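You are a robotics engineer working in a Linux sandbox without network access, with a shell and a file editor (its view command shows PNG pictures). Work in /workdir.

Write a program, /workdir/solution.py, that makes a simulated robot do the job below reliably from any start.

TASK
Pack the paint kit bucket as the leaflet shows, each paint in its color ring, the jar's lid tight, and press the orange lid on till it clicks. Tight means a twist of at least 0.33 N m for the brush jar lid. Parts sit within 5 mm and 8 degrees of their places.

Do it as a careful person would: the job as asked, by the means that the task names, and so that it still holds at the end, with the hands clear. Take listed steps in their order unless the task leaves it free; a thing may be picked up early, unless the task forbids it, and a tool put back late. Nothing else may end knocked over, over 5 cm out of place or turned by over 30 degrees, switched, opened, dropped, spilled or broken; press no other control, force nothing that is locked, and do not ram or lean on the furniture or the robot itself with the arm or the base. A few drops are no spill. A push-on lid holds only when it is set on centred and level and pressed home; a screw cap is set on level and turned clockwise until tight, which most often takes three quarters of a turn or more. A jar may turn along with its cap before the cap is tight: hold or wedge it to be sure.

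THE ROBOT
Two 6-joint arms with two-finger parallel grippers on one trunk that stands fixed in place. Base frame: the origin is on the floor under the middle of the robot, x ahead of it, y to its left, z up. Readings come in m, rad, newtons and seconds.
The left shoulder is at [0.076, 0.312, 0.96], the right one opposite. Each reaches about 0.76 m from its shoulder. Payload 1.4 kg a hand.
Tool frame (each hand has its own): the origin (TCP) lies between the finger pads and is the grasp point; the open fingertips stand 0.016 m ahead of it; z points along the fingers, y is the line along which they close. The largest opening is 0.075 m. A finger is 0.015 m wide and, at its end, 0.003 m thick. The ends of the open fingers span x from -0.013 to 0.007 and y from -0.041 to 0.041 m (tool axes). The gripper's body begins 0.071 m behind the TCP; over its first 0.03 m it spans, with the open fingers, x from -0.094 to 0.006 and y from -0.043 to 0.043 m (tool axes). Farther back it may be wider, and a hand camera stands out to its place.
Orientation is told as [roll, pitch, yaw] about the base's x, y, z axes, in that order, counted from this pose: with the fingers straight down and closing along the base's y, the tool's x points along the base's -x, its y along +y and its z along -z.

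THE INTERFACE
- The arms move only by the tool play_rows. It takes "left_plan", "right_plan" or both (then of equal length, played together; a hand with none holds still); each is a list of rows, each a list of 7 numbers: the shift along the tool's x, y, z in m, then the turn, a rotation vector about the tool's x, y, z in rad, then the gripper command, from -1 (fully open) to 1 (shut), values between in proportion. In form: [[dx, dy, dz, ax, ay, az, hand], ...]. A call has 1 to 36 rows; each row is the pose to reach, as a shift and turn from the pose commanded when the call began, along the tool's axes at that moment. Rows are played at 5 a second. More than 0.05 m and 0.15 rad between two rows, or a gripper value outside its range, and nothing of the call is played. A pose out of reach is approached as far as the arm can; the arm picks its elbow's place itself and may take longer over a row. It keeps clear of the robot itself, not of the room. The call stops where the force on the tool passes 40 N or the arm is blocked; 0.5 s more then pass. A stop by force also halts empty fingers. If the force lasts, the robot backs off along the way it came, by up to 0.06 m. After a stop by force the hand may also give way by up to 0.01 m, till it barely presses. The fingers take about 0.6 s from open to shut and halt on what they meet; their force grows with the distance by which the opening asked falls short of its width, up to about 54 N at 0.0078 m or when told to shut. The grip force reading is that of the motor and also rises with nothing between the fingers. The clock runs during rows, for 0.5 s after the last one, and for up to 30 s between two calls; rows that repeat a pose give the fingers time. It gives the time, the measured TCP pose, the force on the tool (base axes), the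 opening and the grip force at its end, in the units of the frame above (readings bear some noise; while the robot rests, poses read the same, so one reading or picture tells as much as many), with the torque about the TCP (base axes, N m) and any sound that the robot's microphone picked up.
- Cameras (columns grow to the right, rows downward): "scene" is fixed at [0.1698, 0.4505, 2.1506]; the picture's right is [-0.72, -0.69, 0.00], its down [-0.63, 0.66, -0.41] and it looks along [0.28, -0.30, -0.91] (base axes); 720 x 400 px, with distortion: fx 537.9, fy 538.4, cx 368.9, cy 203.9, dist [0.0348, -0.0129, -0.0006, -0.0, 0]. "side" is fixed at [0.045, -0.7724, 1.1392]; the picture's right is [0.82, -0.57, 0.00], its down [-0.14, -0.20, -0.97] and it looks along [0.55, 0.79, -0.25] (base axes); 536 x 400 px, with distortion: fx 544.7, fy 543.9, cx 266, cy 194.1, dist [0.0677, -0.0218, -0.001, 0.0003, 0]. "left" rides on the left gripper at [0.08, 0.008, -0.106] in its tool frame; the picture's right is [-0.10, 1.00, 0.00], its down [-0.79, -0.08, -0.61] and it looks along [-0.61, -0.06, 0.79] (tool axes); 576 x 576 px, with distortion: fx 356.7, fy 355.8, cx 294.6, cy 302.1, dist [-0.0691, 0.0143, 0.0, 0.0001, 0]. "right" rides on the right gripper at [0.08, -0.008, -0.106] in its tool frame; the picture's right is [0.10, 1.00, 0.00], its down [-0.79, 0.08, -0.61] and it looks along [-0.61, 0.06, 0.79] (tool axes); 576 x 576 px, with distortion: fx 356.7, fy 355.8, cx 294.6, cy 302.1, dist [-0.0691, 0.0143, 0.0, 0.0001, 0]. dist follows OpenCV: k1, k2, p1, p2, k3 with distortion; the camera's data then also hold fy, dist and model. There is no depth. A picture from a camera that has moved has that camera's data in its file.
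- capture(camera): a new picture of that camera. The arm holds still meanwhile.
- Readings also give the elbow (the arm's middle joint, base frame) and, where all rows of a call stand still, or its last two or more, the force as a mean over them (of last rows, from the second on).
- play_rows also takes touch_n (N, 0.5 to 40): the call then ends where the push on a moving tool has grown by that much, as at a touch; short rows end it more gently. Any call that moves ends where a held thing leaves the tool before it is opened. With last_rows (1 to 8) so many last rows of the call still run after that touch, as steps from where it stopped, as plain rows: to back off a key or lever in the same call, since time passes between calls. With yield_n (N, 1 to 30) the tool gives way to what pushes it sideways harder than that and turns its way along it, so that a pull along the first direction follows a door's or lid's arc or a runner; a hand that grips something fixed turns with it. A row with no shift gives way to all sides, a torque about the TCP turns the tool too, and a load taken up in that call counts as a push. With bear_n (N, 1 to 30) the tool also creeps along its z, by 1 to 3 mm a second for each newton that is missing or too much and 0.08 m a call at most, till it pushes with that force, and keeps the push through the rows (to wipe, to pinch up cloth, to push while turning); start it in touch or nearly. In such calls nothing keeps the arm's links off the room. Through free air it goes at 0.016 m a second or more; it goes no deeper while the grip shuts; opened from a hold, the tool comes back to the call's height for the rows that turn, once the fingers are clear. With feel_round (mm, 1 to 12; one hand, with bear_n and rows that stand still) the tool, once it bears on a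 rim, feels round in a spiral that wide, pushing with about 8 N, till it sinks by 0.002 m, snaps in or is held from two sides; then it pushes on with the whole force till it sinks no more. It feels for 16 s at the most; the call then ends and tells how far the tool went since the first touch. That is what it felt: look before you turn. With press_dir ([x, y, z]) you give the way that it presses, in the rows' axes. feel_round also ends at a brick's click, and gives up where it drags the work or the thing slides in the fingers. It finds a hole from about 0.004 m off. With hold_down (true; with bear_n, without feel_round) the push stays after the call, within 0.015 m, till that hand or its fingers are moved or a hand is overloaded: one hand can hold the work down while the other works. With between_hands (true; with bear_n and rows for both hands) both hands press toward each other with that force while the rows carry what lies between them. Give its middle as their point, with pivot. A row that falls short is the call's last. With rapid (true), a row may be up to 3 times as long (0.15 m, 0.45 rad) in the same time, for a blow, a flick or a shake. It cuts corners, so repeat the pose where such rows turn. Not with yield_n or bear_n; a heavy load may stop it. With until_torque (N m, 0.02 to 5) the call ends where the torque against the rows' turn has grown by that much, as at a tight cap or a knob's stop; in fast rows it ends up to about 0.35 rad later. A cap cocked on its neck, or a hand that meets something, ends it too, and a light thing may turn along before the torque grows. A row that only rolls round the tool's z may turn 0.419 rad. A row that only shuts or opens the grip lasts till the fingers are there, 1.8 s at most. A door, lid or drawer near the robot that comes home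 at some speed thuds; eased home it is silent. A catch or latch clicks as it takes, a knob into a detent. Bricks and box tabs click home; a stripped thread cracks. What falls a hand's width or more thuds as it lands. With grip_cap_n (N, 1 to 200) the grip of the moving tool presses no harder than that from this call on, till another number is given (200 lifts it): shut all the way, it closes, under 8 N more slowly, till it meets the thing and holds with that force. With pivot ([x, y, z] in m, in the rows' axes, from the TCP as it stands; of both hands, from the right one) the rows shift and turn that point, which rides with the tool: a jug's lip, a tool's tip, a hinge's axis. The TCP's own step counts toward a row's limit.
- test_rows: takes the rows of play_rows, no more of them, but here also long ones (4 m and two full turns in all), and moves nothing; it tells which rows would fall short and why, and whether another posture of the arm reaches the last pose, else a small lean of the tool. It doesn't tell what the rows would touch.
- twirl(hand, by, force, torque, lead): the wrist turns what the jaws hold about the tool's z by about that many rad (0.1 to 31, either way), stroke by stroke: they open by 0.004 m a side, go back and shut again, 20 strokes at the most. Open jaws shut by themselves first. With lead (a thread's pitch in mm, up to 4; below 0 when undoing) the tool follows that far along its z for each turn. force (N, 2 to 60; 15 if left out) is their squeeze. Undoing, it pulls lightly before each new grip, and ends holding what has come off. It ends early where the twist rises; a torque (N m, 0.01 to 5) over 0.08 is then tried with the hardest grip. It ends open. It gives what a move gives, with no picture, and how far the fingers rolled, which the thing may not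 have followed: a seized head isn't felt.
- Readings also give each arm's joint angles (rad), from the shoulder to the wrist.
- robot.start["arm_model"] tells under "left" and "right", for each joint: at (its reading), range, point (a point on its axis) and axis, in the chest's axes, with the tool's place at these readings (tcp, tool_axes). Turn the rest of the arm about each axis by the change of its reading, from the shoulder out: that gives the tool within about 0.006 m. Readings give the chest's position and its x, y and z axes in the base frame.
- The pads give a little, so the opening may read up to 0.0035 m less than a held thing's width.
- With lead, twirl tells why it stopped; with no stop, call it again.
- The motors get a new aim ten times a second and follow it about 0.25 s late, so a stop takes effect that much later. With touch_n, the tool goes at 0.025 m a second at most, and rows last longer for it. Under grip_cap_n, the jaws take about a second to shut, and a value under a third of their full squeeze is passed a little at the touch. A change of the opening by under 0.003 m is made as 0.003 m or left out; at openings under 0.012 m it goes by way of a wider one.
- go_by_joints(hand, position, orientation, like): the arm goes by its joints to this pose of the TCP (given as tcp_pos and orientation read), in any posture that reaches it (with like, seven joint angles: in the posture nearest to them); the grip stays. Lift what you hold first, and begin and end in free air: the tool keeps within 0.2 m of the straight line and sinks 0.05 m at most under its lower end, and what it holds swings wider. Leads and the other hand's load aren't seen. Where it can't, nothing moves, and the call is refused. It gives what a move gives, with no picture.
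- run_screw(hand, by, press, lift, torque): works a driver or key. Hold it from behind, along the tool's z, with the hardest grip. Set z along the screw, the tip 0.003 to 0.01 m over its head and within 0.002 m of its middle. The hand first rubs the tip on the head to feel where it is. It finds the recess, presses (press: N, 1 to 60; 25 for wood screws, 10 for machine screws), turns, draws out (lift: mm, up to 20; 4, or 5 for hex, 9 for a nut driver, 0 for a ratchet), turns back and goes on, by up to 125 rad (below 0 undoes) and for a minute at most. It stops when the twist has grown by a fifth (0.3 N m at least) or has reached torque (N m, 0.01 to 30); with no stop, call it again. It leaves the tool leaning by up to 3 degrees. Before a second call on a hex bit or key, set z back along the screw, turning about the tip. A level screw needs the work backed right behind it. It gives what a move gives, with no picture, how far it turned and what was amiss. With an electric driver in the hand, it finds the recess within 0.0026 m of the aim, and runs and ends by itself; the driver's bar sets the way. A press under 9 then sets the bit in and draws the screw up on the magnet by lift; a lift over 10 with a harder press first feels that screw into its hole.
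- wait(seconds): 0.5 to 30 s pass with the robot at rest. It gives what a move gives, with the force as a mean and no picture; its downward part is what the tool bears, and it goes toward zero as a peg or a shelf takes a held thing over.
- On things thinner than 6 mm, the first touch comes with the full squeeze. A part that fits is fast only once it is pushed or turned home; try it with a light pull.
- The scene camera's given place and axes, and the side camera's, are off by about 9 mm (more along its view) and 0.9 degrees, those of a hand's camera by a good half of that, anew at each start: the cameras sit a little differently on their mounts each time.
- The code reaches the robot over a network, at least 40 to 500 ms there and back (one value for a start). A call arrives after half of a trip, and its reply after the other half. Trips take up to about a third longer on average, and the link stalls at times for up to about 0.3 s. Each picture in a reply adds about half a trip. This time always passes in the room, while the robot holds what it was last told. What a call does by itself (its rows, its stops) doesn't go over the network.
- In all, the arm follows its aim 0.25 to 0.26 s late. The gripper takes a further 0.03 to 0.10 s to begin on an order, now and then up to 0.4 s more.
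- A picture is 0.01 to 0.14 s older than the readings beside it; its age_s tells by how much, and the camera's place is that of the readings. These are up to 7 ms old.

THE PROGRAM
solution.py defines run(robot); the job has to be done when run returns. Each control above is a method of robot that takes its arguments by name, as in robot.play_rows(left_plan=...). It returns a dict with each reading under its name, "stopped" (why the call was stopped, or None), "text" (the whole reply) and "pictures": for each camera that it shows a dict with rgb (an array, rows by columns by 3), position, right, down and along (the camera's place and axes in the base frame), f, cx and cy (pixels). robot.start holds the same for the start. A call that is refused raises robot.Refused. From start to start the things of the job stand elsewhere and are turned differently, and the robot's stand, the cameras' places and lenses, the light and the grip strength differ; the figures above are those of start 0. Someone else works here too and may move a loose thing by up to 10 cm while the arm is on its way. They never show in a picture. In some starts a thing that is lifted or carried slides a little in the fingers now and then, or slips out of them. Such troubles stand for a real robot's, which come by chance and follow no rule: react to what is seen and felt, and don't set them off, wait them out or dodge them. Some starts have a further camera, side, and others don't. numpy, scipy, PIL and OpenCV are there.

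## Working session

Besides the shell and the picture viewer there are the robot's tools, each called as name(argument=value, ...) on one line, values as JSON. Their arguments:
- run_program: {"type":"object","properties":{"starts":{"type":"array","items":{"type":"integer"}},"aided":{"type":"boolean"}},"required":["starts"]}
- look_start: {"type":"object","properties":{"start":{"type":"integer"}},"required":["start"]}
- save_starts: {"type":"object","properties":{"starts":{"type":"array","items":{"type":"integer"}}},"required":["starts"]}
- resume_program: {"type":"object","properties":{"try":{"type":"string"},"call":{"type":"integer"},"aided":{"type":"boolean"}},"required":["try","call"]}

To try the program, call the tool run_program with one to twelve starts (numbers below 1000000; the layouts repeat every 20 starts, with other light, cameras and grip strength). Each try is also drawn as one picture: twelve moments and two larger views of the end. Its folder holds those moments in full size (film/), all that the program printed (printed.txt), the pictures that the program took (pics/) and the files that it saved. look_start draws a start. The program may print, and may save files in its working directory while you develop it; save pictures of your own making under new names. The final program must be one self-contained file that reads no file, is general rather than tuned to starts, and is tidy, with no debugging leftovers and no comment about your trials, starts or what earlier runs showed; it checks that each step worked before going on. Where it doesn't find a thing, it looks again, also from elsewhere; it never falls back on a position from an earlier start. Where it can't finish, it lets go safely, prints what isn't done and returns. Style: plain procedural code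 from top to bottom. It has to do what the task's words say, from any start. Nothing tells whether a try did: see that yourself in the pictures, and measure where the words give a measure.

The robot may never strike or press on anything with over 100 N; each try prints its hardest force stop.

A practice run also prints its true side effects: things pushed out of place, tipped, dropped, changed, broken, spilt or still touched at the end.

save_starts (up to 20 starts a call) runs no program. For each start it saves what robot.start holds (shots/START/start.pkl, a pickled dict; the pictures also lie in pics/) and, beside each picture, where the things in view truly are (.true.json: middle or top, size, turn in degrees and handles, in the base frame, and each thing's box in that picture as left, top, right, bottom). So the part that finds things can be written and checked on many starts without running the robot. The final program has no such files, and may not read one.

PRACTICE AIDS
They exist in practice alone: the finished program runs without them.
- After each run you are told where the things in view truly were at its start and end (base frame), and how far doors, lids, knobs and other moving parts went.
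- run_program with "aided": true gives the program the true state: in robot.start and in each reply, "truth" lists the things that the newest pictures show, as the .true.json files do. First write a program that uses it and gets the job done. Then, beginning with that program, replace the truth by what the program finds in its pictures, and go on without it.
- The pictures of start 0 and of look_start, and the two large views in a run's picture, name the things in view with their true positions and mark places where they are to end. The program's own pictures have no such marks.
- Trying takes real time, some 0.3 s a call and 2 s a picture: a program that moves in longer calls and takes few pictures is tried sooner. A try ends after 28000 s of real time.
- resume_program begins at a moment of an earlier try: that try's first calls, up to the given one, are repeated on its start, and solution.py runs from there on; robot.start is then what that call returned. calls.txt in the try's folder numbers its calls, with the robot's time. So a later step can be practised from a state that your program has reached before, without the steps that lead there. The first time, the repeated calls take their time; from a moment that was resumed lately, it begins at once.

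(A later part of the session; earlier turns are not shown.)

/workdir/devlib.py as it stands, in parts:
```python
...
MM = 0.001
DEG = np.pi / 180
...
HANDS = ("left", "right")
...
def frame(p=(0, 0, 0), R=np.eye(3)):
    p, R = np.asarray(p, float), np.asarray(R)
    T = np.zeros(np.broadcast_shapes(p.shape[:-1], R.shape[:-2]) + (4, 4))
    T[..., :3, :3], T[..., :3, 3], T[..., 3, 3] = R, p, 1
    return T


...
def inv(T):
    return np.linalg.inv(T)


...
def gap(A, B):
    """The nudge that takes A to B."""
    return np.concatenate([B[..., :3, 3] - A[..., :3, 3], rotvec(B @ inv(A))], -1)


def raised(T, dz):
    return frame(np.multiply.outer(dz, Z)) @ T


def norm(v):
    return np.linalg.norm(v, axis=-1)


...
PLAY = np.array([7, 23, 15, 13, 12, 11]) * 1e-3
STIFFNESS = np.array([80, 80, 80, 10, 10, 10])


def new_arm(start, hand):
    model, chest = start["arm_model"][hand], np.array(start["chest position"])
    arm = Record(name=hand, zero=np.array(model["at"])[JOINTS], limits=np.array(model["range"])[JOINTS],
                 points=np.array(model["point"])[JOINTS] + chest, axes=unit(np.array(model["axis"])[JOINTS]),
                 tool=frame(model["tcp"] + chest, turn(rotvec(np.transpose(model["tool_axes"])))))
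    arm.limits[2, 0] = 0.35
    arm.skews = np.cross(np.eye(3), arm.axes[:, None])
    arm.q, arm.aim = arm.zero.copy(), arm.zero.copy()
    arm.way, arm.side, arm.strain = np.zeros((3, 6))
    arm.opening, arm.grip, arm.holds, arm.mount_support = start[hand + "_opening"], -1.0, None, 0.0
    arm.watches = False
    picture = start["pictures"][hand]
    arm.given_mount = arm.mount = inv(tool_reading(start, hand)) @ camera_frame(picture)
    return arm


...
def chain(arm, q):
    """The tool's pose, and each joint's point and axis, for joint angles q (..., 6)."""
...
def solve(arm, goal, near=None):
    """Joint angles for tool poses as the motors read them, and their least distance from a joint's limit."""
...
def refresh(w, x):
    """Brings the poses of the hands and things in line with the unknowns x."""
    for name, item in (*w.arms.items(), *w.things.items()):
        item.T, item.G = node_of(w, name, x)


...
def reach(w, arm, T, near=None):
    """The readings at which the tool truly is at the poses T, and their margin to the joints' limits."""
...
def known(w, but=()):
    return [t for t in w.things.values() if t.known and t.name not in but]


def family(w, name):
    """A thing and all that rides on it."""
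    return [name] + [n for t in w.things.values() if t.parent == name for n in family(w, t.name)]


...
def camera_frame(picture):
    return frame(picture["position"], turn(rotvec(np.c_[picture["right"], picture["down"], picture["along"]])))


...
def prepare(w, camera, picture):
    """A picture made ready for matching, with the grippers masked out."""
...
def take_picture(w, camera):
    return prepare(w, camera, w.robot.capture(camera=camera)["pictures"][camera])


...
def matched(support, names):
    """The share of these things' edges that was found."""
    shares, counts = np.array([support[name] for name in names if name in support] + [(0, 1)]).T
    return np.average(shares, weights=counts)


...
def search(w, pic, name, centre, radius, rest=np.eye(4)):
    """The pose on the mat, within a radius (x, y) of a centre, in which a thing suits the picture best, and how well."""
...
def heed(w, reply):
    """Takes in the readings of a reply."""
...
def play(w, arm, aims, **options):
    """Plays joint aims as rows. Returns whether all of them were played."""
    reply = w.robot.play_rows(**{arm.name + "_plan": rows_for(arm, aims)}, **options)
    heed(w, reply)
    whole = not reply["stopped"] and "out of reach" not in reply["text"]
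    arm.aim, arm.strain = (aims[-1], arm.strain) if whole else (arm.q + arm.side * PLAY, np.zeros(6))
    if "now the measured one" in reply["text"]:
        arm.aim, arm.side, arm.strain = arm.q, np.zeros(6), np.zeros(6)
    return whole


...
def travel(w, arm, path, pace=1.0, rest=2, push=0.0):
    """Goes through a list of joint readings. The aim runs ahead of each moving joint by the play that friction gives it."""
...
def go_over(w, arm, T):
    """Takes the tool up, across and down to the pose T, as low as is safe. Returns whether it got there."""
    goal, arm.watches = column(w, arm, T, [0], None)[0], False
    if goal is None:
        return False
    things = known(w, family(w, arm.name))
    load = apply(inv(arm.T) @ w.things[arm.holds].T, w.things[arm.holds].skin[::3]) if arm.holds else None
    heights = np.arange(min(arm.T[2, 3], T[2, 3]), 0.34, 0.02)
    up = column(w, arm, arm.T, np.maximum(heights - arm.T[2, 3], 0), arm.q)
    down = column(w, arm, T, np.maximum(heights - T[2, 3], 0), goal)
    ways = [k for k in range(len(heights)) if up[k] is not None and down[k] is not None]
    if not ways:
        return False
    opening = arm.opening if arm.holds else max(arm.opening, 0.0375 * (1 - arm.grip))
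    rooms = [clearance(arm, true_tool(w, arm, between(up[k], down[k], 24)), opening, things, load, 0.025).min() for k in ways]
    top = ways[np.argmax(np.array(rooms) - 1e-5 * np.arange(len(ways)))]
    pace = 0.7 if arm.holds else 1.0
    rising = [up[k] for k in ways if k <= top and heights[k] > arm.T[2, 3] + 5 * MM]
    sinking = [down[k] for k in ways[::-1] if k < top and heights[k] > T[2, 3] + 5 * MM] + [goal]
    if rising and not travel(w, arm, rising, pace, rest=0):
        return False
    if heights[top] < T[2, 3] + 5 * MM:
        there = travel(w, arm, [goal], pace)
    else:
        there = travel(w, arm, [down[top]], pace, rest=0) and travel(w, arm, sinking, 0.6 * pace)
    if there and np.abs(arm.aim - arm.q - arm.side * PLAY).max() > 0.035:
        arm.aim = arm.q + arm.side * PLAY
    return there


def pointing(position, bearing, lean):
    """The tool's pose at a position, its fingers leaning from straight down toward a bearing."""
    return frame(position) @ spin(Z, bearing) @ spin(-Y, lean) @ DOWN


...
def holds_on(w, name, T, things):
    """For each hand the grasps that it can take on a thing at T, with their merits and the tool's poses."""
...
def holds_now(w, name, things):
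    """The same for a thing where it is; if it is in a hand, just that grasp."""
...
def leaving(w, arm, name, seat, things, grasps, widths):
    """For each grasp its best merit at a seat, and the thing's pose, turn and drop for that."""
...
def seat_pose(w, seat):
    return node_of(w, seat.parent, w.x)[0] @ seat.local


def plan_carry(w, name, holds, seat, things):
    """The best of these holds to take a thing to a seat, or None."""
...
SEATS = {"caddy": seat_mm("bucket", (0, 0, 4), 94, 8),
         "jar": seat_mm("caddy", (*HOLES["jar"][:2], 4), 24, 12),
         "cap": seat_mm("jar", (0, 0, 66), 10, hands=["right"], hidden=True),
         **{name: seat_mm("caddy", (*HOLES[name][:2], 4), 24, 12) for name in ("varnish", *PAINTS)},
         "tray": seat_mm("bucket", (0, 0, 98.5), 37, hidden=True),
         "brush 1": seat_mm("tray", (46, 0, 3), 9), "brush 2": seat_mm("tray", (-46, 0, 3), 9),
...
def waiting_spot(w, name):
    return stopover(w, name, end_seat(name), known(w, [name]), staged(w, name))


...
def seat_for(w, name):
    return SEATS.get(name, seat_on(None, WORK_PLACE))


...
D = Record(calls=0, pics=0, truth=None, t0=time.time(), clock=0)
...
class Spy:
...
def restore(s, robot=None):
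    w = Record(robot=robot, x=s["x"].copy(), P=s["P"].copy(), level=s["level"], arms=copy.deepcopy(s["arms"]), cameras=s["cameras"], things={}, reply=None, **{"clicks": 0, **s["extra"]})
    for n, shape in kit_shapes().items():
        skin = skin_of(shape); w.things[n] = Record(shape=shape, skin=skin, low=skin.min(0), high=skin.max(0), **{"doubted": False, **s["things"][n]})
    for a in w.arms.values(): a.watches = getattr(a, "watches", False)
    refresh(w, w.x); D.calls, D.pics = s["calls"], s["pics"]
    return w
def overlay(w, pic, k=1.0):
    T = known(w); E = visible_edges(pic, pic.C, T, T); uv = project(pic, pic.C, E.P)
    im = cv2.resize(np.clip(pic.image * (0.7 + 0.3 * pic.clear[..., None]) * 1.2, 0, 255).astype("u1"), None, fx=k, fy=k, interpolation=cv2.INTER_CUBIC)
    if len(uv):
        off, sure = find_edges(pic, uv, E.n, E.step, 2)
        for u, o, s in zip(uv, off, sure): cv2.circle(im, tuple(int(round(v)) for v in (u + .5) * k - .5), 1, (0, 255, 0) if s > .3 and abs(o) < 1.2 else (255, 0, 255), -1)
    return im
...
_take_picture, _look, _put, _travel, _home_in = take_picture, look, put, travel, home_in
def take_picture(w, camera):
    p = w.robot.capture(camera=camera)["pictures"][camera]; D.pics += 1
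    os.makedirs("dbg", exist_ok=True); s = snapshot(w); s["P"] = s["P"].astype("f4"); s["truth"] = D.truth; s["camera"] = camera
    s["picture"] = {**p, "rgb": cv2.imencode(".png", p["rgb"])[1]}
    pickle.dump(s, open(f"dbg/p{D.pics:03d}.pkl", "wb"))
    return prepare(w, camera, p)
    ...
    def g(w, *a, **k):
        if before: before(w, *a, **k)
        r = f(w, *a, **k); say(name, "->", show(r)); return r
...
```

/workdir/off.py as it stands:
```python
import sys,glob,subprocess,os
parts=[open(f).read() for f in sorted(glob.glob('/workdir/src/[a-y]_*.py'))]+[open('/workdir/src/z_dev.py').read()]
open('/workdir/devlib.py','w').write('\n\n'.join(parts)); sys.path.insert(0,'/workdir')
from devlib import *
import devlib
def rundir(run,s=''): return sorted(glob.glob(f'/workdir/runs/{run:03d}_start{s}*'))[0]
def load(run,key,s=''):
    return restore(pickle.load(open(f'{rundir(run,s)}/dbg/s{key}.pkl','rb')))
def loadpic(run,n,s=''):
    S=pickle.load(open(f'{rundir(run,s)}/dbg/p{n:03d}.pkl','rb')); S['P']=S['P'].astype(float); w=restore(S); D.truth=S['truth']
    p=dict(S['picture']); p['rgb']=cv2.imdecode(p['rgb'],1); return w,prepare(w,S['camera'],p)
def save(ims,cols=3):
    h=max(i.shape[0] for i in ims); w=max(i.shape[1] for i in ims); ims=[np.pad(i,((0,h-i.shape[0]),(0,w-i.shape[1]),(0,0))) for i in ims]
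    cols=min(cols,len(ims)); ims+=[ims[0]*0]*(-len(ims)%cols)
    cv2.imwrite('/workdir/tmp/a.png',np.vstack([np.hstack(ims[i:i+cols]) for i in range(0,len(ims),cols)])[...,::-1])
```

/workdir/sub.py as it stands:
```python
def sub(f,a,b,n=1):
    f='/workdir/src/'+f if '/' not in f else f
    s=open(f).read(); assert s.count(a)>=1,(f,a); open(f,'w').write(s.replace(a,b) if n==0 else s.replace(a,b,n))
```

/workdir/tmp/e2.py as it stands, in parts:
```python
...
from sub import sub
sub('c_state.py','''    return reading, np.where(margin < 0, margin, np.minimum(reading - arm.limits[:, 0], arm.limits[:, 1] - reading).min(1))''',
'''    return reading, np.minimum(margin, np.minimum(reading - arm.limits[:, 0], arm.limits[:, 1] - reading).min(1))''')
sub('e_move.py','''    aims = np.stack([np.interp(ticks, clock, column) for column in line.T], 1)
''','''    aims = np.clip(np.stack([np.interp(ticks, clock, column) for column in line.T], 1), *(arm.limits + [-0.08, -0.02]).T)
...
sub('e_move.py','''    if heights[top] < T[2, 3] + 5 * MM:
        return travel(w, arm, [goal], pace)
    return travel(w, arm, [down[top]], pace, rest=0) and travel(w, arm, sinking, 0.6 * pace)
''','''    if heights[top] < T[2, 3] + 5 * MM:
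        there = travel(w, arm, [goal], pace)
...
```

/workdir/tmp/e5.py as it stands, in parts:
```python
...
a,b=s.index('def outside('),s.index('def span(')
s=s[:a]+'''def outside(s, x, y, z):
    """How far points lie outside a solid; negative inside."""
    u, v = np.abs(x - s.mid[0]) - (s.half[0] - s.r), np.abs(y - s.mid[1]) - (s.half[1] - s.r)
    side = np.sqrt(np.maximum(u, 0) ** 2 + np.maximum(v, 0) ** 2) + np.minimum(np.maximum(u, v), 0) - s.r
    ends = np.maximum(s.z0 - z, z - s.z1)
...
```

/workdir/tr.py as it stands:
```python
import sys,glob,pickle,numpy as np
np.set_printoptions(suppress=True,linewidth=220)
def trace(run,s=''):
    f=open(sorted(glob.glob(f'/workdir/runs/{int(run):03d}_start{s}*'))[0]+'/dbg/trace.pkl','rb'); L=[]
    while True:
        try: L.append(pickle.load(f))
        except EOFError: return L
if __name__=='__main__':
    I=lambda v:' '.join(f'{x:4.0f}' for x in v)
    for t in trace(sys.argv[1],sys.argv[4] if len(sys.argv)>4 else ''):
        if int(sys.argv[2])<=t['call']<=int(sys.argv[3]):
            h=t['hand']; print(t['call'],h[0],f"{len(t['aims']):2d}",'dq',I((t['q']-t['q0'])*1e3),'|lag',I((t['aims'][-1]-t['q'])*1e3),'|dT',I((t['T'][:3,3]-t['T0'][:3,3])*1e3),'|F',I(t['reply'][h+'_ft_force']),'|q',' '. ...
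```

```bash
cd /workdir && python - <<'E'
from sub import sub
sub('e_move.py','''    if "now the measured one" in reply["text"]:
        arm.aim, arm.side, arm.strain = arm.q, np.zeros(6), np.zeros(6)
''','''    for each in w.arms.values() if "now the measured one" in reply["text"] else ():
        each.aim, each.side, each.strain = each.q, np.zeros(6), np.zeros(6)
''')
sub('e_move.py','''        there = travel(w, arm, [goal], pace)
    else:
        there = travel(w, arm, [down[top]], pace, rest=0) and travel(w, arm, sinking, 0.6 * pace)
    if there and np.abs(arm.aim - arm.q - arm.side * PLAY).max() > 0.035:
        arm.aim = arm.q + arm.side * PLAY
    return there
''','''        return travel(w, arm, [goal], pace)
    return travel(w, arm, [down[top]], pace, rest=0) and travel(w, arm, sinking, 0.6 * pace)
''')
sub('c_state.py','arm.limits[2, 0] = 0.35','arm.limits[2, 0] = LEAST_BEND')
sub('c_state.py','STIFFNESS = np.array([80, 80, 80, 10, 10, 10])\n','STIFFNESS = np.array([80, 80, 80, 10, 10, 10])\nLEAST_BEND = 0.52\n')
sub('z_dev.py','for a in w.arms.values(): a.watches = getattr(a, "watches", False)','for a in w.arms.values(): a.watches = getattr(a, "watches", False); a.limits[2, 0] = LEAST_BEND')
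sub('d_sight.py','''    return prepare(w, camera, w.robot.capture(camera=camera)["pictures"][camera])''','''    heed(w, w.robot.capture(camera=camera))
    return prepare(w, camera, w.reply["pictures"][camera])''')
sub('z_dev.py','''    p = w.robot.capture(camera=camera)["pictures"][camera]; D.pics += 1''','''    heed(w, w.robot.capture(camera=camera)); p = w.reply["pictures"][camera]; D.pics += 1''')
E
cat > tmp/t4.py <<'E'
from off import *
import devlib as L
for lim in (0.35,0.52,0.58):
  L.LEAST_BEND=lim
  for st in ('22','25','30'):
    o=''
    for i,name in [(0,'brush 1'),(1,'brush 2'),(2,'cap'),(3,'dauber 1'),(4,'dauber 2'),(13,'bucket'),*enumerate(SEATS,14)]:
        w=load(46,i,st); things=known(w,family(w,name))
        seat=seat_for(w,name) if i>=13 else waiting_spot(w,name)
        p=plan_carry(w,name,holds_now(w,name,things),seat,things)
        if not p: o+=f'{name}:None '; continue
        q0=reach(w,p.arm,p.tool)[0][0]; g=inv(w.things[name].T)@p.tool; m,t,d=leaving(w,p.arm,name,seat,things,g[None],np.array([p.width])); T=seat_pose(w,seat)@t[0]@g
        q=reach(w,p.arm,raised(T,seat.entry+0.005))[0][0]
        o+=f'{name[:4]}:{p.arm.name[0].upper()}{np.arccos(-p.tool[2,2])/DEG:.0f} m{p.merit:.1f} e{q0[2]:.2f}>{q[2]:.2f}, '
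    print(lim,st,o,'\n',flush=True)
E
time ./r tmp/t4.py
```

```text
0.35 22 brus:R8 m5.6 e1.11>1.61, brus:R21 m5.1 e1.32>2.34, cap:R30 m5.5 e0.85>0.94, daub:R0 m5.6 e1.11>1.64, daub:R15 m5.5 e1.67>0.64, buck:L37 m5.2 e0.91>1.89, cadd:R30 m5.3 e1.25>1.23, jar:L37 m4.3 e1.79>0.97, cap:R10 m4.0 e0.57>0.99, varn:L37 m4.4 e1.82>0.96, yell:L22 m4.7 e1.83>0.95, oran:L22 m4.9 e1.42>1.19, red:L15 m3.6 e1.69>1.15, purp:L30 m4.1 e2.05>1.05, blue:L22 m4.4 e1.79>0.99, gree:L22 m4.8 e1.45>1.06, tray:R37 m5.2 e0.81>1.56, brus:R22 m3.7 e1.90>0.93, brus:R8 m4.0 e1.86>1.25, daub:R22 m5.4 e2.11>1.00, daub:R15 m5.4 e0.63>1.36, lid:None  

0.35 25 brus:R8 m5.6 e1.08>1.59, brus:R21 m5.1 e1.31>2.31, cap:R30 m5.5 e0.79>1.12, daub:R22 m5.5 e1.82>0.68, daub:R0 m5.6 e1.08>1.63, buck:L37 m5.2 e0.92>1.90, cadd:R30 m5.3 e1.24>1.22, jar:L37 m4.5 e1.81>0.97, cap:R10 m3.8 e0.55>0.94, varn:L37 m4.6 e1.86>1.02, yell:L20 m4.7 e1.36>1.21, oran:L22 m4.8 e1.44>1.21, red:L0 m3.5 e1.30>1.09, purp:L30 m3.4 e2.07>1.07, blue:L22 m4.5 e1.80>0.98, gree:L22 m4.6 e1.48>1.06, tray:R37 m5.2 e0.79>1.54, brus:R22 m3.6 e1.90>0.89, brus:R8 m4.0 e1.86>1.21, daub:L10 m5.5 e1.21>1.03, daub:R8 m5.6 e1.82>1.11, lid:None  

0.35 30 brus:R21 m5.1 e1.32>1.73, brus:R0 m5.3 e0.88>1.88, cap:R30 m5.5 e0.79>1.15, daub:R0 m5.6 e1.10>1.65, daub:R0 m5.6 e1.33>0.73, buck:L37 m5.2 e0.90>1.90, cadd:R30 m5.3 e1.26>1.15, jar:L45 m4.2 e1.82>1.04, cap:R10 m3.7 e0.59>0.91, varn:L45 m4.2 e1.99>1.03, yell:L20 m4.8 e1.60>1.12, oran:L22 m4.9 e1.42>1.09, red:L15 m3.6 e1.70>1.09, purp:L37 m3.2 e2.15>1.06, blue:L22 m4.2 e1.80>0.87, gree:L22 m4.7 e1.48>0.97, tray:R37 m5.2 e0.84>1.53, brus:R22 m3.2 e1.89>0.70, brus:R8 m4.0 e1.93>1.18, daub:R30 m5.3 e2.28>1.11, daub:R20 m5.0 e1.03>1.38, lid:None  

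0.52 22 brus:R8 m5.6 e1.11>1.61, brus:R21 m5.1 e1.32>2.34, cap:R30 m5.5 e0.85>0.94, daub:R0 m5.6 e1.11>1.64, daub:R22 m5.4 e1.84>0.89, buck:L37 m5.2 e0.91>1.89, cadd:R30 m5.3 e1.25>1.23, jar:L37 m4.3 e1.79>0.97, cap:R10 m3.5 e0.85>0.99, varn:L37 m4.4 e1.82>0.96, yell:L22 m4.7 e1.83>0.95, oran:L22 m4.9 e1.42>1.19, red:L15 m3.6 e1.69>1.15, purp:L30 m4.1 e2.05>1.05, blue:L22 m4.4 e1.79>0.99, gree:L22 m4.8 e1.45>1.06, tray:R37 m5.2 e0.81>1.56, brus:R22 m3.7 e1.90>0.93, brus:R8 m4.0 e1.86>1.25, daub:R22 m5.4 e2.11>1.00, daub:R22 m5.4 e1.03>1.53, lid:None  

0.52 25 brus:R8 m5.6 e1.08>1.59, brus:R21 m5.1 e1.31>2.31, cap:R30 m5.5 e0.79>1.12, daub:R22 m5.5 e1.82>0.74, daub:R0 m5.6 e1.08>1.63, buck:L37 m5.2 e0.92>1.90, cadd:R30 m5.3 e1.24>1.22, jar:L37 m4.5 e1.81>0.97, cap:R10 m3.6 e0.83>0.94, varn:L37 m4.6 e1.86>1.02, yell:L20 m4.7 e1.36>1.21, oran:L22 m4.8 e1.44>1.21, red:L0 m3.5 e1.30>1.09, purp:L30 m3.4 e2.07>1.07, blue:L22 m4.5 e1.80>0.98, gree:L22 m4.6 e1.48>1.06, tray:R37 m5.2 e0.79>1.54, brus:R22 m3.6 e1.90>0.89, brus:R8 m4.0 e1.86>1.21, daub:L10 m5.5 e1.21>1.03, daub:R8 m5.6 e1.82>1.11, lid:None  

0.52 30 brus:R21 m5.1 e1.32>1.73, brus:R0 m5.3 e0.88>1.88, cap:R30 m5.1 e0.79>1.79, daub:R0 m5.6 e1.10>1.65, daub:R0 m5.6 e1.33>0.73, buck:L37 m5.2 e0.90>1.90, cadd:R30 m5.3 e1.26>1.15, jar:L45 m4.2 e1.82>1.04, cap:R10 m3.5 e0.85>0.91, varn:L45 m4.2 e1.99>1.03, yell:L20 m4.8 e1.60>1.12, oran:L22 m4.9 e1.42>1.09, red:L15 m3.6 e1.70>1.09, purp:L37 m3.2 e2.15>1.06, blue:L22 m4.2 e1.80>0.87, gree:L22 m4.7 e1.48>0.97, tray:R37 m5.2 e0.84>1.53, brus:R22 m3.1 e1.89>0.70, brus:R8 m4.0 e1.93>1.18, daub:R30 m5.3 e2.28>1.11, daub:R20 m5.0 e1.03>1.38, lid:None  

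0.58 22 brus:R8 m5.6 e1.11>1.61, brus:R21 m5.1 e1.32>2.34, cap:R30 m5.5 e0.85>0.94, daub:R0 m5.6 e1.11>1.64, daub:R22 m5.4 e1.84>0.89, buck:L37 m5.2 e0.91>1.89, cadd:R30 m5.3 e1.25>1.23, jar:L37 m4.3 e1.79>0.97, cap:R10 m3.5 e0.85>0.99, varn:L37 m4.4 e1.82>0.96, yell:L22 m4.7 e1.83>0.95, oran:L22 m4.9 e1.42>1.19, red:L15 m3.6 e1.69>1.15, purp:L30 m4.1 e2.05>1.05, blue:L22 m4.4 e1.79>0.99, gree:L22 m4.8 e1.45>1.06, tray:R37 m5.1 e0.81>1.56, brus:R22 m3.7 e1.90>0.93, brus:R8 m4.0 e1.86>1.25, daub:R22 m5.4 e2.11>1.00, daub:R22 m5.4 e1.03>1.53, lid:None  

0.58 25 brus:R8 m5.6 e1.08>1.59, brus:R21 m5.1 e1.31>2.31, cap:R30 m5.3 e0.79>1.12, daub:R8 m5.7 e1.48>1.82, daub:R0 m5.6 e1.08>1.63, buck:L37 m5.2 e0.92>1.90, cadd:R30 m5.3 e1.24>1.22, jar:L37 m4.5 e1.81>0.97, cap:R10 m3.6 e0.83>0.94, varn:L37 m4.6 e1.86>1.02, yell:L20 m4.7 e1.36>1.21, oran:L22 m4.8 e1.44>1.21, red:L0 m3.5 e1.30>1.09, purp:L30 m3.4 e2.07>1.07, blue:L22 m4.5 e1.80>0.98, gree:L22 m4.6 e1.48>1.06, tray:R37 m5.0 e0.79>1.54, brus:R22 m3.6 e1.90>0.89, brus:R8 m4.0 e1.86>1.21, daub:L10 m5.5 e1.21>1.03, daub:R8 m5.6 e1.82>1.11, lid:None  

0.58 30 brus:R21 m5.1 e1.32>1.73, brus:R0 m5.3 e0.88>1.88, cap:R30 m5.1 e0.91>1.79, daub:R0 m5.6 e1.10>1.65, daub:R8 m5.7 e1.52>1.58, buck:R37 m5.2 e1.05>2.08, cadd:R30 m5.3 e1.26>1.15, jar:L45 m4.2 e1.82>1.04, cap:R10 m3.5 e0.85>0.91, varn:L45 m4.2 e1.99>1.03, yell:L20 m4.8 e1.60>1.12, oran:L22 m4.9 e1.42>1.09, red:L15 m3.6 e1.70>1.09, purp:L37 m3.2 e2.15>1.06, blue:L22 m4.2 e1.80>0.87, gree:L22 m4.7 e1.48>0.97, tray:R37 m5.2 e0.84>1.53, brus:R22 m2.9 e1.89>0.70, brus:R8 m4.0 e1.93>1.18, daub:R30 m5.3 e2.28>1.11, daub:R20 m5.0 e1.03>1.38, lid:None  

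real	2m46.399s
user	2m39.456s
sys	0m6.916s
```

```bash
cd /workdir && ./lg 46 20 | awk '/STEP 13 /,/STEP 14 /' | cut -c1-170 | head -90
```

```text
[184] == STEP 13 pack bucket real 723
[184] take bucket at [633.9 -11.9 0.4] right merit 5.5 lean 30 bearing -2
[187] look 46 r all 0.84 | bucket 0.65/213
[187] locate -> []
[192] look 47 r all 0.74 low:bucket0.2/130 | bucket 0.22/130
[193] take -> False
[193] hunt bucket
[196] look 48 r all 0.88 | bucket 0.92/170
[197] look 49 r all 0.89 | bucket 0.92/169
[197] hunt -> None
[197] take bucket at [634.6 -11.9 0.5] right merit 5.5 lean 30 bearing -2
[199] look 50 r all 0.07 low:bucket0.0/210,tray0.1/275 | bucket 0.01/210
[199] locate -> []
[199] take -> False
[199] hunt tray
[202] look 51 r all 0.90 | bucket 0.78/94
[203] look 52 r all 0.90 | bucket 0.77/94
[203] hunt -> None
[203] hunt bucket
[205] look 53 r all 0.90 | bucket 0.87/163
[206] look 54 r all 0.89 | bucket 0.88/164
[206] hunt -> None
[206] take bucket at [634.4 -12.1 0.6] right merit 5.5 lean 30 bearing -2
[208] look 55 r all 0.09 low:bucket0.0/207,tray0.1/286 | bucket 0.04/207
[208] locate -> []
[208] take -> False
[208] hunt tray
[211] look 56 r all 0.91 | bucket 0.76/101
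[212] look 57 r all 0.91 | bucket 0.74/100
[212] hunt -> None
[212] hunt bucket
[214] look 58 r all 0.90 | bucket 0.93/166
[215] look 59 r all 0.90 | bucket 0.89/166
[215] hunt -> None
[215] take bucket at [634.2 -12.4 0.7] right merit 5.5 lean 30 bearing -2
[217] look 60 r all 0.05 low:bucket0.0/212,tray0.1/260 | bucket 0.04/212
[217] locate -> []
[217] take -> False
[217] hunt tray
[220] look 61 r all 0.89 | bucket 0.68/93
[221] look 62 r all 0.89 | bucket 0.73/92
[221] hunt -> None
[221] hunt bucket
[223] look 63 r all 0.90 | bucket 0.87/188
[224] look 64 r all 0.89 | bucket 0.87/188
[224] hunt -> None
[224] take bucket at [633.8 -13.2 0.8] right merit 5.5 lean 30 bearing -2
[226] look 65 r all 0.63 low:bucket0.1/189 | bucket 0.06/189
[226] locate -> []
[226] take -> False
[226] hunt bucket
[230] look 66 r all 0.89 | bucket 0.93/218
[231] look 67 r all 0.89 | bucket 0.91/216
[231] hunt -> None
[231] take bucket at [633.5 -13.8 1. ] right merit 5.5 lean 30 bearing -2
[233] look 68 r all 0.71 low:bucket0.4/201 | bucket 0.37/201
[233] locate -> ['bucket']
[234] look 69 r all 0.69 | bucket 0.43/220
[237] look 70 r all 0.81 low:bucket0.3/106 | bucket 0.31/106
[241] look 71 r all 0.78 low:bucket0.3/115 | bucket 0.31/115
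[246] shut 0.0
[248] take -> False
[248] take bucket at [632.2 -29.2 0.1] right merit 5.5 lean 30 bearing -2
[250] look 72 r all 0.81 | bucket 0.49/212
[250] locate -> []
[253] look 73 r all 0.80 | bucket 0.40/112
[256] look 74 r all 0.79 low:bucket0.4/130 | bucket 0.36/130
[257] look 75 r all 0.80 low:bucket0.4/130 | bucket 0.38/130
[259] shut 0.0
[261] take -> False
[261] take bucket at [637.2 -26.3 0.2] right merit 5.5 lean 30 bearing -3
[263] look 76 r all 0.55 low:bucket0.1/199,caddy0.3/56 | bucket 0.10/199
[263] locate -> []
[263] take -> False
[263] hunt bucket
[267] look 77 r all 0.88 | bucket 0.88/156
[268] look 78 r all 0.88 | bucket 0.85/158
[268] hunt -> None
[268] take bucket at [638. -3.2 0.3] right merit 5.5 lean 30 bearing -3
[270] look 79 r all 0.12 low:bucket0.1/221,tray0.1/238 | bucket 0.15/221
[270] locate -> []
[270] take -> False
[270] hunt tray
[273] look 80 r all 0.90 | bucket 0.92/63
[274] look 81 r all 0.90 | bucket 0.94/63
[274] hunt -> None
[274] hunt bucket
[276] look 82 r all 0.88 | bucket 0.91/170
[277] look 83 r all 0.88 | bucket 0.93/173
[277] hunt -> None
```

```bash
cd /workdir && cat > tmp/c2.py <<'E'
from off import *
import devlib as L
ims=[]
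for st,ns in (('20',(46,47,50,55,65,72,79)),):
  for n in ns:
    S=pickle.load(open(f'{rundir(46,st)}/dbg/p{n:03d}.pkl','rb')); S['P']=S['P'].astype(float); p=dict(S['picture']); p['rgb']=cv2.imdecode(p['rgb'],1); D.truth=S['truth']
    res=[]
    for mode in (0,1):
        w=restore(S); arm=w.arms[S['camera']]; T=camera_frame(p)@inv(arm.given_mount); g=gap(chain(arm,arm.q)[0],T); q0=arm.q
        if mode: arm.q=solve(arm,T,arm.q)[0][0]; refresh(w,w.x)
        L.take_picture=lambda w,c:L.prepare(w,c,p); pic=L._look(w,S['camera']); res.append((round(matched(pic.support,w.things),2),round(matched(pic.support,['bucket']),2)))
    print(st,n,g*1e3,'q2 %.2f'%q0[2],'age',p['age_s'],res,(arm.q-q0)*1e3)
    if n in (47,50,65,72): ims.append(overlay(w,pic,1.0))
save(ims,2)
E
./r tmp/c2.py; python tr.py 46 197 200 20;  python tr.py 46 184 192 20
```

```text
20 46 [ 0.2  0.1 -1.2 -0.5  2.8  1.7] q2 0.60 age 0.049 [(np.float64(0.66), np.float64(0.14)), (np.float64(0.88), np.float64(0.77))] [-0.4  6.1 -7.8  4.3 -1.5 -1.4]
20 47 [ 0.9  0.5 -0.6  0.7 -1.3  0.1] q2 0.80 age 0.051 [(np.float64(0.74), np.float64(0.27)), (np.float64(0.78), np.float64(0.39))] [ 0.1  4.8 -5.9 -0.3 -0.2  0.1]
20 50 [-2.3 -0.7 -4.4 -5.8 16.8  1. ] q2 0.54 age 0.045 [(np.float64(0.07), np.float64(0.01)), (np.float64(0.09), np.float64(0.09))] [ -0.   11.7 -11.7  17.6  -0.9  -0.7]
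20 55 [-1.2 -0.7 -2.3 -5.   9.3 -0.1] q2 0.56 age 0.048 [(np.float64(0.09), np.float64(0.04)), (np.float64(0.06), np.float64(0.04))] [ 0.   7.3 -8.7 11.7  1.3 -0.7]
20 65 [ 0.5  0.5 -0.3  1.1  0.2  2.4] q2 0.60 age 0.048 [(np.float64(0.63), np.float64(0.06)), (np.float64(0.05), np.float64(0.05))] [-0.   4.9 -7.9  2.6 -2.3 -1.4]
20 72 [ 0.7  0.1 -0.3  0.4  0.5  1.2] q2 0.73 age 0.054 [(np.float64(0.8), np.float64(0.47)), (np.float64(0.8), np.float64(0.46))] [-0.5  5.8 -9.4  3.8 -1.3 -1.1]
20 79 [ 0.9  0.5 -1.8  1.1  1.1  1.1] q2 0.39 age 0.056 [(np.float64(0.12), np.float64(0.14)), (np.float64(0.14), np.float64(0.19))] [ -0.3  13.7 -20.1   6.9  -2.   -0.3]
198 r  9 dq -117  670 -851   59  192  347 |lag   -4   17  -10   20   17    8 |dT  173   -4  -58 |F   -6   -2   -3 |q 0.35 1.02 0.54 0.99 1.73 0.37
200 r 10 dq -368 -609  757   54 -179 -355 |lag   -2  -35   34  -18  -10   -9 |dT -134 -189   56 |F    5    0    1 |q -0.01 0.41 1.30 1.05 1.55 0.02
185 r  4 dq   -0 -103 -259  339    0   -1 |lag   -0  -27  -14   30    1    0 |dT    6    2  101 |F   -1   -0   -2 |q 0.30 0.50 1.40 1.14 1.54 0.32
186 r  9 dq   59  485 -799 -171  186   54 |lag    6   29  -32   20   17    7 |dT  196   60    3 |F   -5   -2   -1 |q 0.36 0.99 0.60 0.97 1.73 0.37
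188 r  9 dq    5   34  -45    1   20    5 |lag    6   -3   27  -16   14  -12 |dT    7    2   -3 |F   -2   -0   -0 |q 0.36 1.02 0.55 0.97 1.75 0.38
189 r  9 dq   -1   13   30  -27   -3   -1 |lag    7  -13   13  -15   14   -7 |dT    0    0  -14 |F    5    2    2 |q 0.36 1.04 0.58 0.95 1.74 0.38
190 r 11 dq    3    0   -3    2    4   11 |lag    4  -23   22  -27   10  -15 |dT    0    2    1 |F    3    1    0 |q 0.36 1.04 0.58 0.95 1.75 0.39
191 r  5 dq   -5  -48  217 -183   -3   -7 |lag   -1  -35   24  -27   -4   -4 |dT    3    1  -29 |F    8    2    0 |q 0.36 0.99 0.80 0.77 1.74 0.38
```

View /workdir/tmp/a.png

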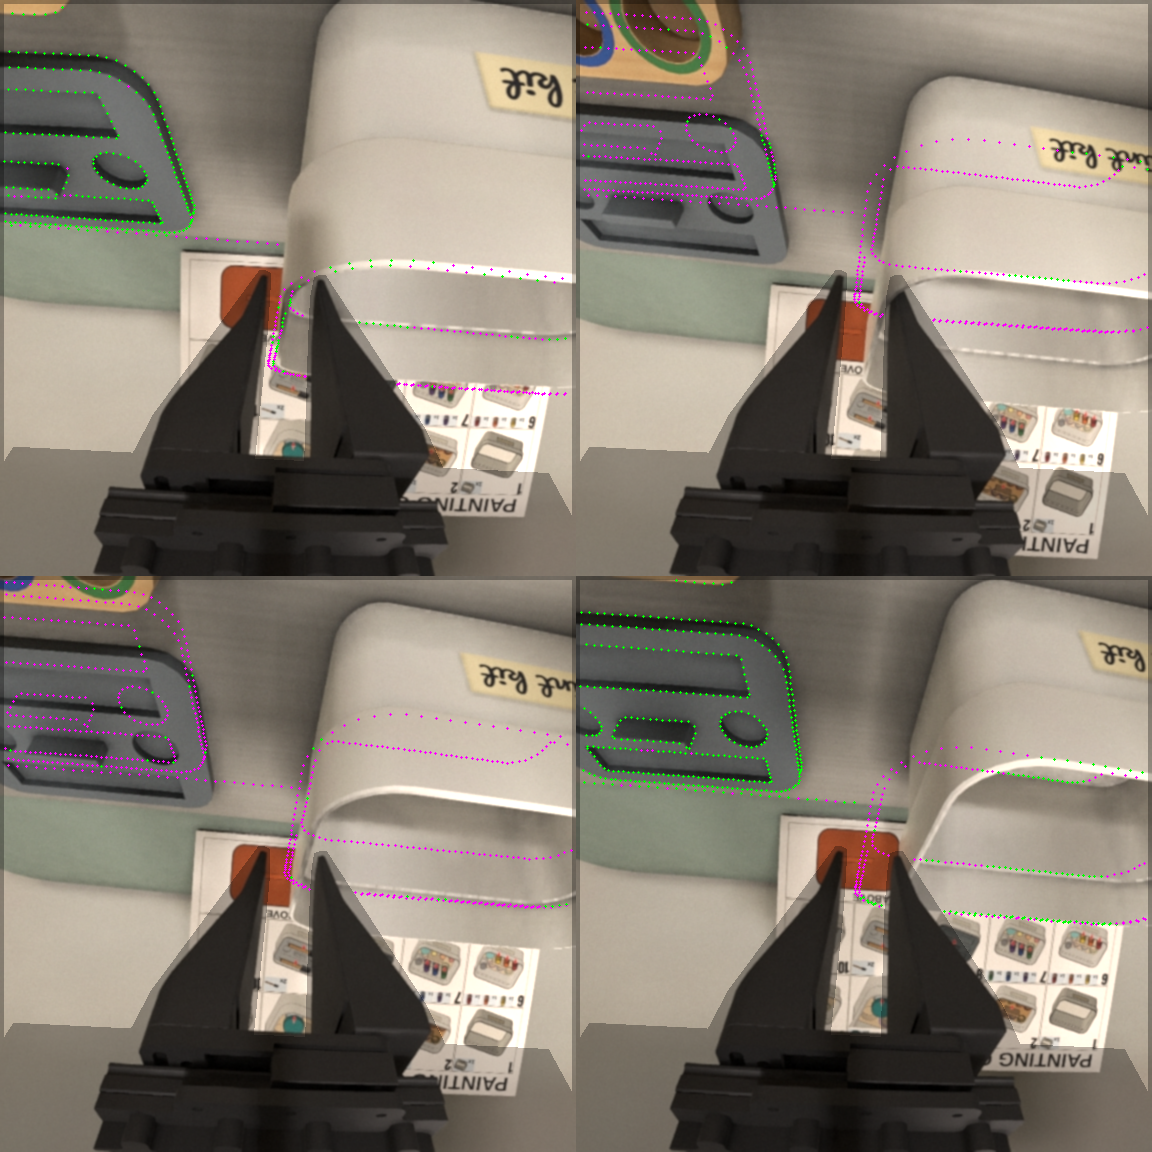

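```bash
cd /workdir && cat > tmp/c1.py <<'E'
from off import *
import re
out=[]
for st in ('20','22','23','25','28','29','32'):
    d=rundir(46,st); log=open(d+'/dbg/log.txt').read()
    for f in sorted(glob.glob(d+'/dbg/p*.pkl')):
        S=pickle.load(open(f,'rb')); c=S['camera']
        if c not in HANDS: continue
        arm=S['arms'][c]; T=camera_frame(S['picture'])@inv(arm.given_mount)
        n=int(f[-7:-4]); m=re.search(rf'look {n} . all ([\d.]+)',log)
        out.append((int(st),n,norm(solve(arm,T,arm.q)[0][0]-arm.q)*1e3,0,arm.q[2],float(m.group(1)) if m else np.nan))
o=np.array(out); np.set_printoptions(precision=2)
for lo,hi in ((0,.5),(.5,.6),(.6,.7),(.7,.8),(.8,.9),(.9,1.2),(1.2,3)):
    k=(o[:,4]>lo)&(o[:,4]<=hi); print(lo,hi,k.sum(),np.percentile(o[k,2],[50,75,90,97,100]),np.nanmean(o[k,5]))
for lo,hi in ((0,3),(3,5),(5,7),(7,9),(9,12),(12,20),(20,99)):
    k=(o[:,2]>lo)&(o[:,2]<=hi); print(lo,hi,k.sum(),np.nanmean(o[k,5]),np.mean(o[k,5]<.5))
E
./r tmp/c1.py
```

```text
0 0.5 8 [17.76 38.43 68.49 72.37 74.04] 0.7050000000000001
0.5 0.6 34 [16.29 25.21 48.72 55.49 57.25] 0.7285294117647059
0.6 0.7 54 [10.74 16.81 21.89 38.91 50.35] 0.768888888888889
0.7 0.8 51 [ 9.   13.92 24.89 41.3  42.39] 0.7758823529411765
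0.8 0.9 85 [ 7.96 11.76 19.01 26.27 29.65] 0.789529411764706
0.9 1.2 644 [ 5.04  7.68 11.01 15.55 18.75] 0.7582142857142857
1.2 3 877 [ 4.59  6.21  8.61 12.62 18.54] 0.7493842645381984
0 3 328 0.7815853658536586 0.003048780487804878
3 5 540 0.7557592592592592 0.003703703703703704
5 7 372 0.7378494623655915 0.010752688172043012
7 9 194 0.743041237113402 0.010309278350515464
9 12 146 0.7541095890410958 0.0136986301369863
12 20 131 0.7625190839694655 0.030534351145038167
20 99 42 0.7385714285714285 0.07142857142857142
```

```bash
cd /workdir && cat > tmp/t5.py <<'E'
from off import *
import devlib as L
for lim in (0.35,0.52,0.6):
  L.LEAST_BEND=lim
  for st in ('22','30'):
    w=load(46,24,st); T0=w.things['tray'].T; o=f'{lim} {st} tray0 {T0[:2,3]*1e3} '
    things=known(w,['tray'])
    for dy in (-.06,0,.06):
      o+=f' | dy{dy}:'
      for x in (.66,.68,.70,.72,.74,.76):
        T=frame([x-T0[0,3],dy,0])@T0
        p=plan_carry(w,'tray',holds_on(w,'tray',T,things),SEATS['tray'],things)
        o+=f' {np.arccos(-p.tool[2,2])/DEG:.0f}' if p else ' -'
    print(o)
    w=load(46,29,st); lid=w.things['lid']; o=f'lid0 {lid.T[:2,3]*1e3}'
    for dx in (0,.02,.04,.06,.08,.1):
        arm=w.arms['left']; leans=np.arange(25,65,3)*DEG; T=frame([dx,0,0])@lid.T
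        hooks=np.array([pointing([0.014+0.02*np.tan(a),0,0.022],0,a)@frame([-7*MM,0,-14*MM]) for a in leans])
        fine=np.min([reach(w,arm,raised(T@hooks,dz))[1] for dz in (0,0.05)],0)>0.08
        o+=f' {leans[fine.argmax()]/DEG:.0f}' if fine.any() else ' -'
    print(o)
    w=load(46,13,st); things=known(w,['bucket']); T0=w.things['bucket'].T; o='bucket'
    for dx in (0,.02,.04,.06,.08,.1):
        p=plan_carry(w,'bucket',holds_on(w,'bucket',frame([dx,0,0])@T0,things),seat_for(w,'bucket'),things); o+=f' {np.arccos(-p.tool[2,2])/DEG:.0f}' if p else ' -'
    w=load(46,14,st); things=known(w,['caddy']); T0=w.things['caddy'].T; o+=f' caddy {T0[:2,3]*1e3}'
    for dx in (0,.02,.04,.06,.08,.1):
        p=plan_carry(w,'caddy',holds_on(w,'caddy',frame([dx,0,0])@T0,things),seat_for(w,'caddy'),things); o+=f' {np.arccos(-p.tool[2,2])/DEG:.0f}' if p else ' -'
    print(o,flush=True)
print(w.things['mat'].T[:2,3], [(t.name,(t.T[:2,3]*1e3).round()) for t in known(load(46,0,'22'))])
E
time ./r tmp/t5.py
```

```text
0.35 22 tray0 [ 689.7 -294.6]  | dy-0.06: 30 37 37 45 52 - | dy0: 30 37 37 45 52 52 | dy0.06: 30 37 37 45 52 -
lid0 [676.9 290.3] 43 49 55 64 - -
bucket 37 37 45 45 52 60 caddy [ 514.2 -288.4] 30 30 22 - - -
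0.35 30 tray0 [ 685.1 -299.5]  | dy-0.06: 30 37 45 45 52 - | dy0: 30 37 37 45 52 - | dy0.06: 30 37 45 45 52 -
lid0 [677.2 284.9] 43 49 55 64 - -
bucket 37 37 45 45 52 60 caddy [ 509.7 -291.1] 30 30 22 - - -
0.52 22 tray0 [ 689.7 -294.6]  | dy-0.06: 30 37 45 45 52 - | dy0: 30 37 45 45 52 - | dy0.06: 30 37 45 45 52 -
lid0 [676.9 290.3] 43 49 55 - - -
bucket 37 37 45 52 52 60 caddy [ 514.2 -288.4] 30 30 22 - - -
0.52 30 tray0 [ 685.1 -299.5]  | dy-0.06: 30 37 45 45 52 - | dy0: 30 37 45 45 52 - | dy0.06: 30 37 45 45 52 -
lid0 [677.2 284.9] 43 49 55 - - -
bucket 37 37 45 52 52 60 caddy [ 509.7 -291.1] 30 30 22 - - -
0.6 22 tray0 [ 689.7 -294.6]  | dy-0.06: 37 37 45 52 52 - | dy0: 30 37 45 45 52 - | dy0.06: 37 37 45 52 52 -
lid0 [676.9 290.3] 46 52 58 - - -
bucket 37 45 45 52 52 60 caddy [ 514.2 -288.4] 30 30 22 - - -
0.6 30 tray0 [ 685.1 -299.5]  | dy-0.06: 37 37 45 52 52 - | dy0: 37 37 45 45 52 - | dy0.06: 37 37 45 52 52 -
lid0 [677.2 284.9] 46 52 58 - - -
bucket 37 45 45 52 52 60 caddy [ 509.7 -291.1] 30 30 22 - - -
[ 0.6 -0. ] [('mat', array([600.,  -1.])), ('lid', array([677., 289.])), ('caddy', array([ 515., -288.])), ('tray', array([ 691., -293.])), ('bucket', array([640.,  -3.])), ('cap', array([465., 134.])), ('brush 1', array([454.,  -7.])), ('brush 2', array([510.,  -7.])), ('dauber 1', array([ 525., -138.])), ('dauber 2', array([ 460., -138.])), ('green', array([542., 262.])), ('blue', array([472., 195.])), ('purple', array([471., 327.])), ('red', array([472., 261.])), ('orange', array([541., 395.])), ('yellow', array([470., 394.])), ('varnish', array([542., 328.])), ('jar', array([535., 192.]))]
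real	0m8.865s
user	0m8.964s
sys	0m0.096s
```

```bash
cd /workdir && ./lg 46 20 | awk '/STEP 18 /,/STEP 19 /' | cut -c1-190 | head -24; ./lg 46 24 | awk '/STEP 29 /,/END/' | cut -c1-190 | head -30
```

```text
[605] == STEP 18 pack yellow real 1589
[605] take yellow at [459.2 387.9 -0.1] left merit 4.8 lean 20 bearing 96
[609] look 158 l all 0.70 | yellow 0.70/47 err [7.7 4.1 -4.9] tilt 0.0/0
[612] look 159 l all 0.66 low:green0.4/19 | yellow 0.61/72 err [7.7 4. -4.8] tilt 0.0/0
[616] look 160 l all 0.66 low:green0.2/16 | yellow 0.56/68 err [7.7 3.9 -4.7] tilt 0.0/0
[620] shut 24.8
[620] take -> True
[620] set yellow w 24.8 on caddy [419.7 -48.4 7.7]
[624] look 161 l all 0.73 low:yellow0.4/48 | yellow 0.38/48 err [-1.3 0.2 14.6] rel tilt 4.0/3
[629] look 162 l all 0.60 low:yellow0.2/40 | yellow 0.17/40 err [-1.5 -0.9 13.4] rel tilt 1.2/1
[633] look 163 l all 0.62 low:yellow0.3/49 | yellow 0.35/49 err [-1.6 -0.2 13.3] rel tilt 2.3/2
[637] look 164 l all 0.61 | yellow 0.42/38 err [-2.1 -1.5 13.6] rel tilt 2.6/3
[641] look 165 l all 0.60 low:yellow0.3/41 | yellow 0.34/41 err [-1.8 -1.6 12.7] rel tilt 2.1/2
[646] lower False from [-0.4 -1.8 4.1] to [2.2 -10.2 34.2] q2 1.24 drop 12 Fz 5.9->12.7
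[649] look 166 l all 0.60 low:yellow0.3/35 | yellow 0.26/35 err [-2.9 -3.5 12.9] rel tilt 4.0/1
[653] look 167 l all 0.60 | yellow 0.52/29 err [-1.9 -1.1 14.8] rel tilt 3.6/3
[657] look 168 l all 0.60 low:yellow0.2/31 | yellow 0.23/31 err [-2.6 -1.4 14.6] rel tilt 2.5/2
[661] look 169 l all 0.61 | yellow 0.56/25 err [-2.2 -0.5 14. ] rel tilt 2.7/3
[665] look 170 l all 0.63 | yellow 0.50/20 err [-2. -0.7 13.3] rel tilt 2.4/2
[669] look 171 l all 0.62 | yellow 0.33/15 err [-2.4 -0.2 14. ] rel tilt 2.3/2
[673] look 172 l all 0.59 | yellow 0.27/15 err [-2.3 -0.3 14. ] rel tilt 1.9/2
[677] look 173 l all 0.63 | yellow 0.27/15 err [-1.6 0.2 13.2] rel tilt 1.5/2
[681] look 174 l all 0.62 | yellow 0.46/13 err [-1.7 -0.4 13.1] rel tilt 2.0/2
[685] look 175 l all 0.65 | yellow 0.40/10 err [-2.3 -0.3 12.8] rel tilt 1.9/2
[734] == STEP 29 pack lid real 1961
[737] look 182 l all 0.90
[743] look 183 l all 0.81
[743] draw_near -> None
[743] take lid at [484.4 283.6 -0.4] left merit 5.3 lean 30 bearing -89
[747] look 184 l all 0.90 | lid 0.90/124 err [8.1 5.6 -5.4] tilt 0.1/0
[750] look 185 l all 0.83 | lid 0.84/117 err [8. 5.3 -5.5] tilt 0.1/0
[753] shut 13.3
[753] take -> True
[758] look 186 l all 0.57 low:bucket0.2/73 | lid 0.68/109 err [-25.9 -208.3 -3.3] rel tilt 13.6/14
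[759] look 187 r all 0.41 low:bucket0.0/106 | lid 0.57/204 err [-24.3 -204.1 -2.8] rel tilt 13.8/14
[759] press_home -> False
[759] hunt bucket
[765] look 188 r all 0.05 low:brush 10.0/82,brush 20.0/90,bucket0.0/247,dauber 10.0/63,dauber 20.0/65,tray0.0/287 | lid 0.00/0 err [-25.2 -203.3 -0.2] rel tilt 42.4/43
[765] locate -> []
[767] look 189 r all 0.86 | lid 0.00/0 err [-26.1 -202.9 0.2] rel tilt 42.3/42
[767] locate -> []
[769] look 190 r all 0.06 low:brush 10.0/75,brush 20.0/93,bucket0.1/265,dauber 10.0/63,dauber 20.0/65,tray0.0/268 | lid 0.00/0 err [-25.8 -203.5 -0.7] rel tilt 42.2/42
[769] locate -> []
[771] look 191 s all 0.22 low:brush 10.0/56,brush 20.0/56,bucket0.1/148,dauber 10.0/43,dauber 20.0/43,tray0.1/193 | lid 0.83/80 err [-26.4 -203.1 -0.3] rel tilt 42.4/42
[771] locate -> []
[771] set lid w 12.9 on None [462.9 293.2 0. ]
[774] look 192 l all 0.86 | lid 0.88/123 err [7.4 3.2 -6. ] tilt 0.3/0
[778] look 193 l all 0.86 | lid 0.89/128 err [7. 2.3 -6. ] tilt 1.4/1
[779] lower True from [1.6 -0.1 -1.2] to [1.9 -0.5 -0.3] q2 1.50 drop 0 Fz -0.8->1.2
[783] look 194 l all 0.87 | lid 0.91/127 err [7.5 3.2 -4.9] tilt 0.0/0
[783] set_down -> True
[784] hunt lid
[787] look 195 l all 0.48 low:brush 10.0/22,bucket0.0/71,dauber 10.0/39,tray0.0/43 | lid 0.77/225 err [7.9 5.1 -5. ] tilt 0.0/0
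[788] look 196 l all 0.49 low:brush 10.0/22,bucket0.0/71,dauber 10.0/40,tray0.0/43 | lid 0.80/225 err [7.9 5.1 -5. ] tilt 0.0/0
```

```bash
cd /workdir && cat > tmp/c3.py <<'E'
import re,glob,numpy as np,collections
K=collections.defaultdict(list)
for d in sorted(glob.glob('/workdir/runs/04[0-6]_*')):
    cur=None; first=True
    try: L=open(d+'/dbg/log.txt').read().split('\n')
    except: continue
    for l in L:
        m=re.search(r'\] set (.*) w ([\d.]+) on (\w+)',l)
        if m: cur=m.group(1); first=True; on=m.group(3)
        elif 'set_down ->' in l or 'lower True' in l: cur=None
        elif cur:
            m=re.search(r'look (\d+) (.) .*\| '+cur+r' ([\d.]+)/(\d+)(?: err \[(.*)\])?',l)
            if m:
                k='paint' if cur in 'yellow orange red purple blue green'.split() else cur.split()[0]
                e=np.array(m.group(5).split(),float) if m.group(5) else np.zeros(3)
                if first: K[k].append((float(m.group(3)),int(m.group(4))))
                if first and (abs(e[2])>6 or float(m.group(3))<0.45) and k!='dauber': print(d[-11:],cur,on,m.group(1),m.group(3),m.group(4),e)
                first=False
for k,v in K.items(): v=np.array(v); print(k,len(v),np.percentile(v[:,0],[0,5,25,50,75]).round(2),np.percentile(v[:,1],[0,5,50]))
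E
python tmp/c3.py
```

```text
040_start11 brush 2 None 15 0.51 37 [-10.3  -5.3   6.5]
040_start16 bucket None 39 0.35 95 [0. 0. 0.]
040_start18 bucket None 37 0.19 70 [0. 0. 0.]
046_start20 yellow caddy 161 0.38 48 [-1.3  0.2 14.6]
046_start20 yellow caddy 198 0.21 14 [-2.1 -8.8  9.8]
046_start20 yellow caddy 230 0.13 30 [ -6.4 -21.4   4.1]
046_start20 yellow caddy 254 0.12 24 [ -8.  -24.9   6.7]
046_start20 yellow None 287 0.06 17 [19.9 30.   5.6]
046_start21 bucket None 38 0.39 105 [0. 0. 0.]
046_start21 caddy bucket 43 0.91 473 [-0.7 -3.6  6.1]
046_start22 bucket None 42 0.15 65 [0. 0. 0.]
046_start24 bucket None 38 0.40 76 [0. 0. 0.]
046_start28 bucket None 36 0.34 86 [0. 0. 0.]
046_start29 bucket None 100 0.41 93 [0. 0. 0.]
046_start30 bucket None 36 0.31 81 [0. 0. 0.]
046_start30 yellow caddy 99 0.37 41 [ 1.3 -0.1 -1.2]
046_start32 bucket None 42 0.42 78 [0. 0. 0.]
046_start32 brush 1 tray 192 0.77 57 [15.8 12.3  9.7]
046_start32 brush 2 tray 203 0.44 46 [-0.1 -0.2 -0.2]
brush 73 [0.44 0.51 0.6  0.73 0.83] [36. 37. 43.]
cap 41 [0.49 0.52 0.59 0.65 0.76] [34. 37. 43.]
dauber 73 [0.   0.   0.05 0.09 0.12] [19.  38.2 47. ]
bucket 19 [0.15 0.19 0.37 0.45 0.62] [61.  61.9 77. ]
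caddy 19 [0.89 0.9  0.9  0.91 0.92] [404.  408.5 448. ]
jar 19 [0.66 0.66 0.76 0.81 0.86] [59. 59. 90.]
varnish 18 [0.7  0.71 0.75 0.79 0.82] [103.   105.55 116.  ]
paint 110 [0.06 0.41 0.65 0.73 0.79] [14.   41.45 72.  ]
tray 21 [0.62 0.68 0.77 0.81 0.83] [230. 242. 260.]
lid 1 [0.88 0.88 0.88 0.88 0.88] [123. 123. 123.]
```

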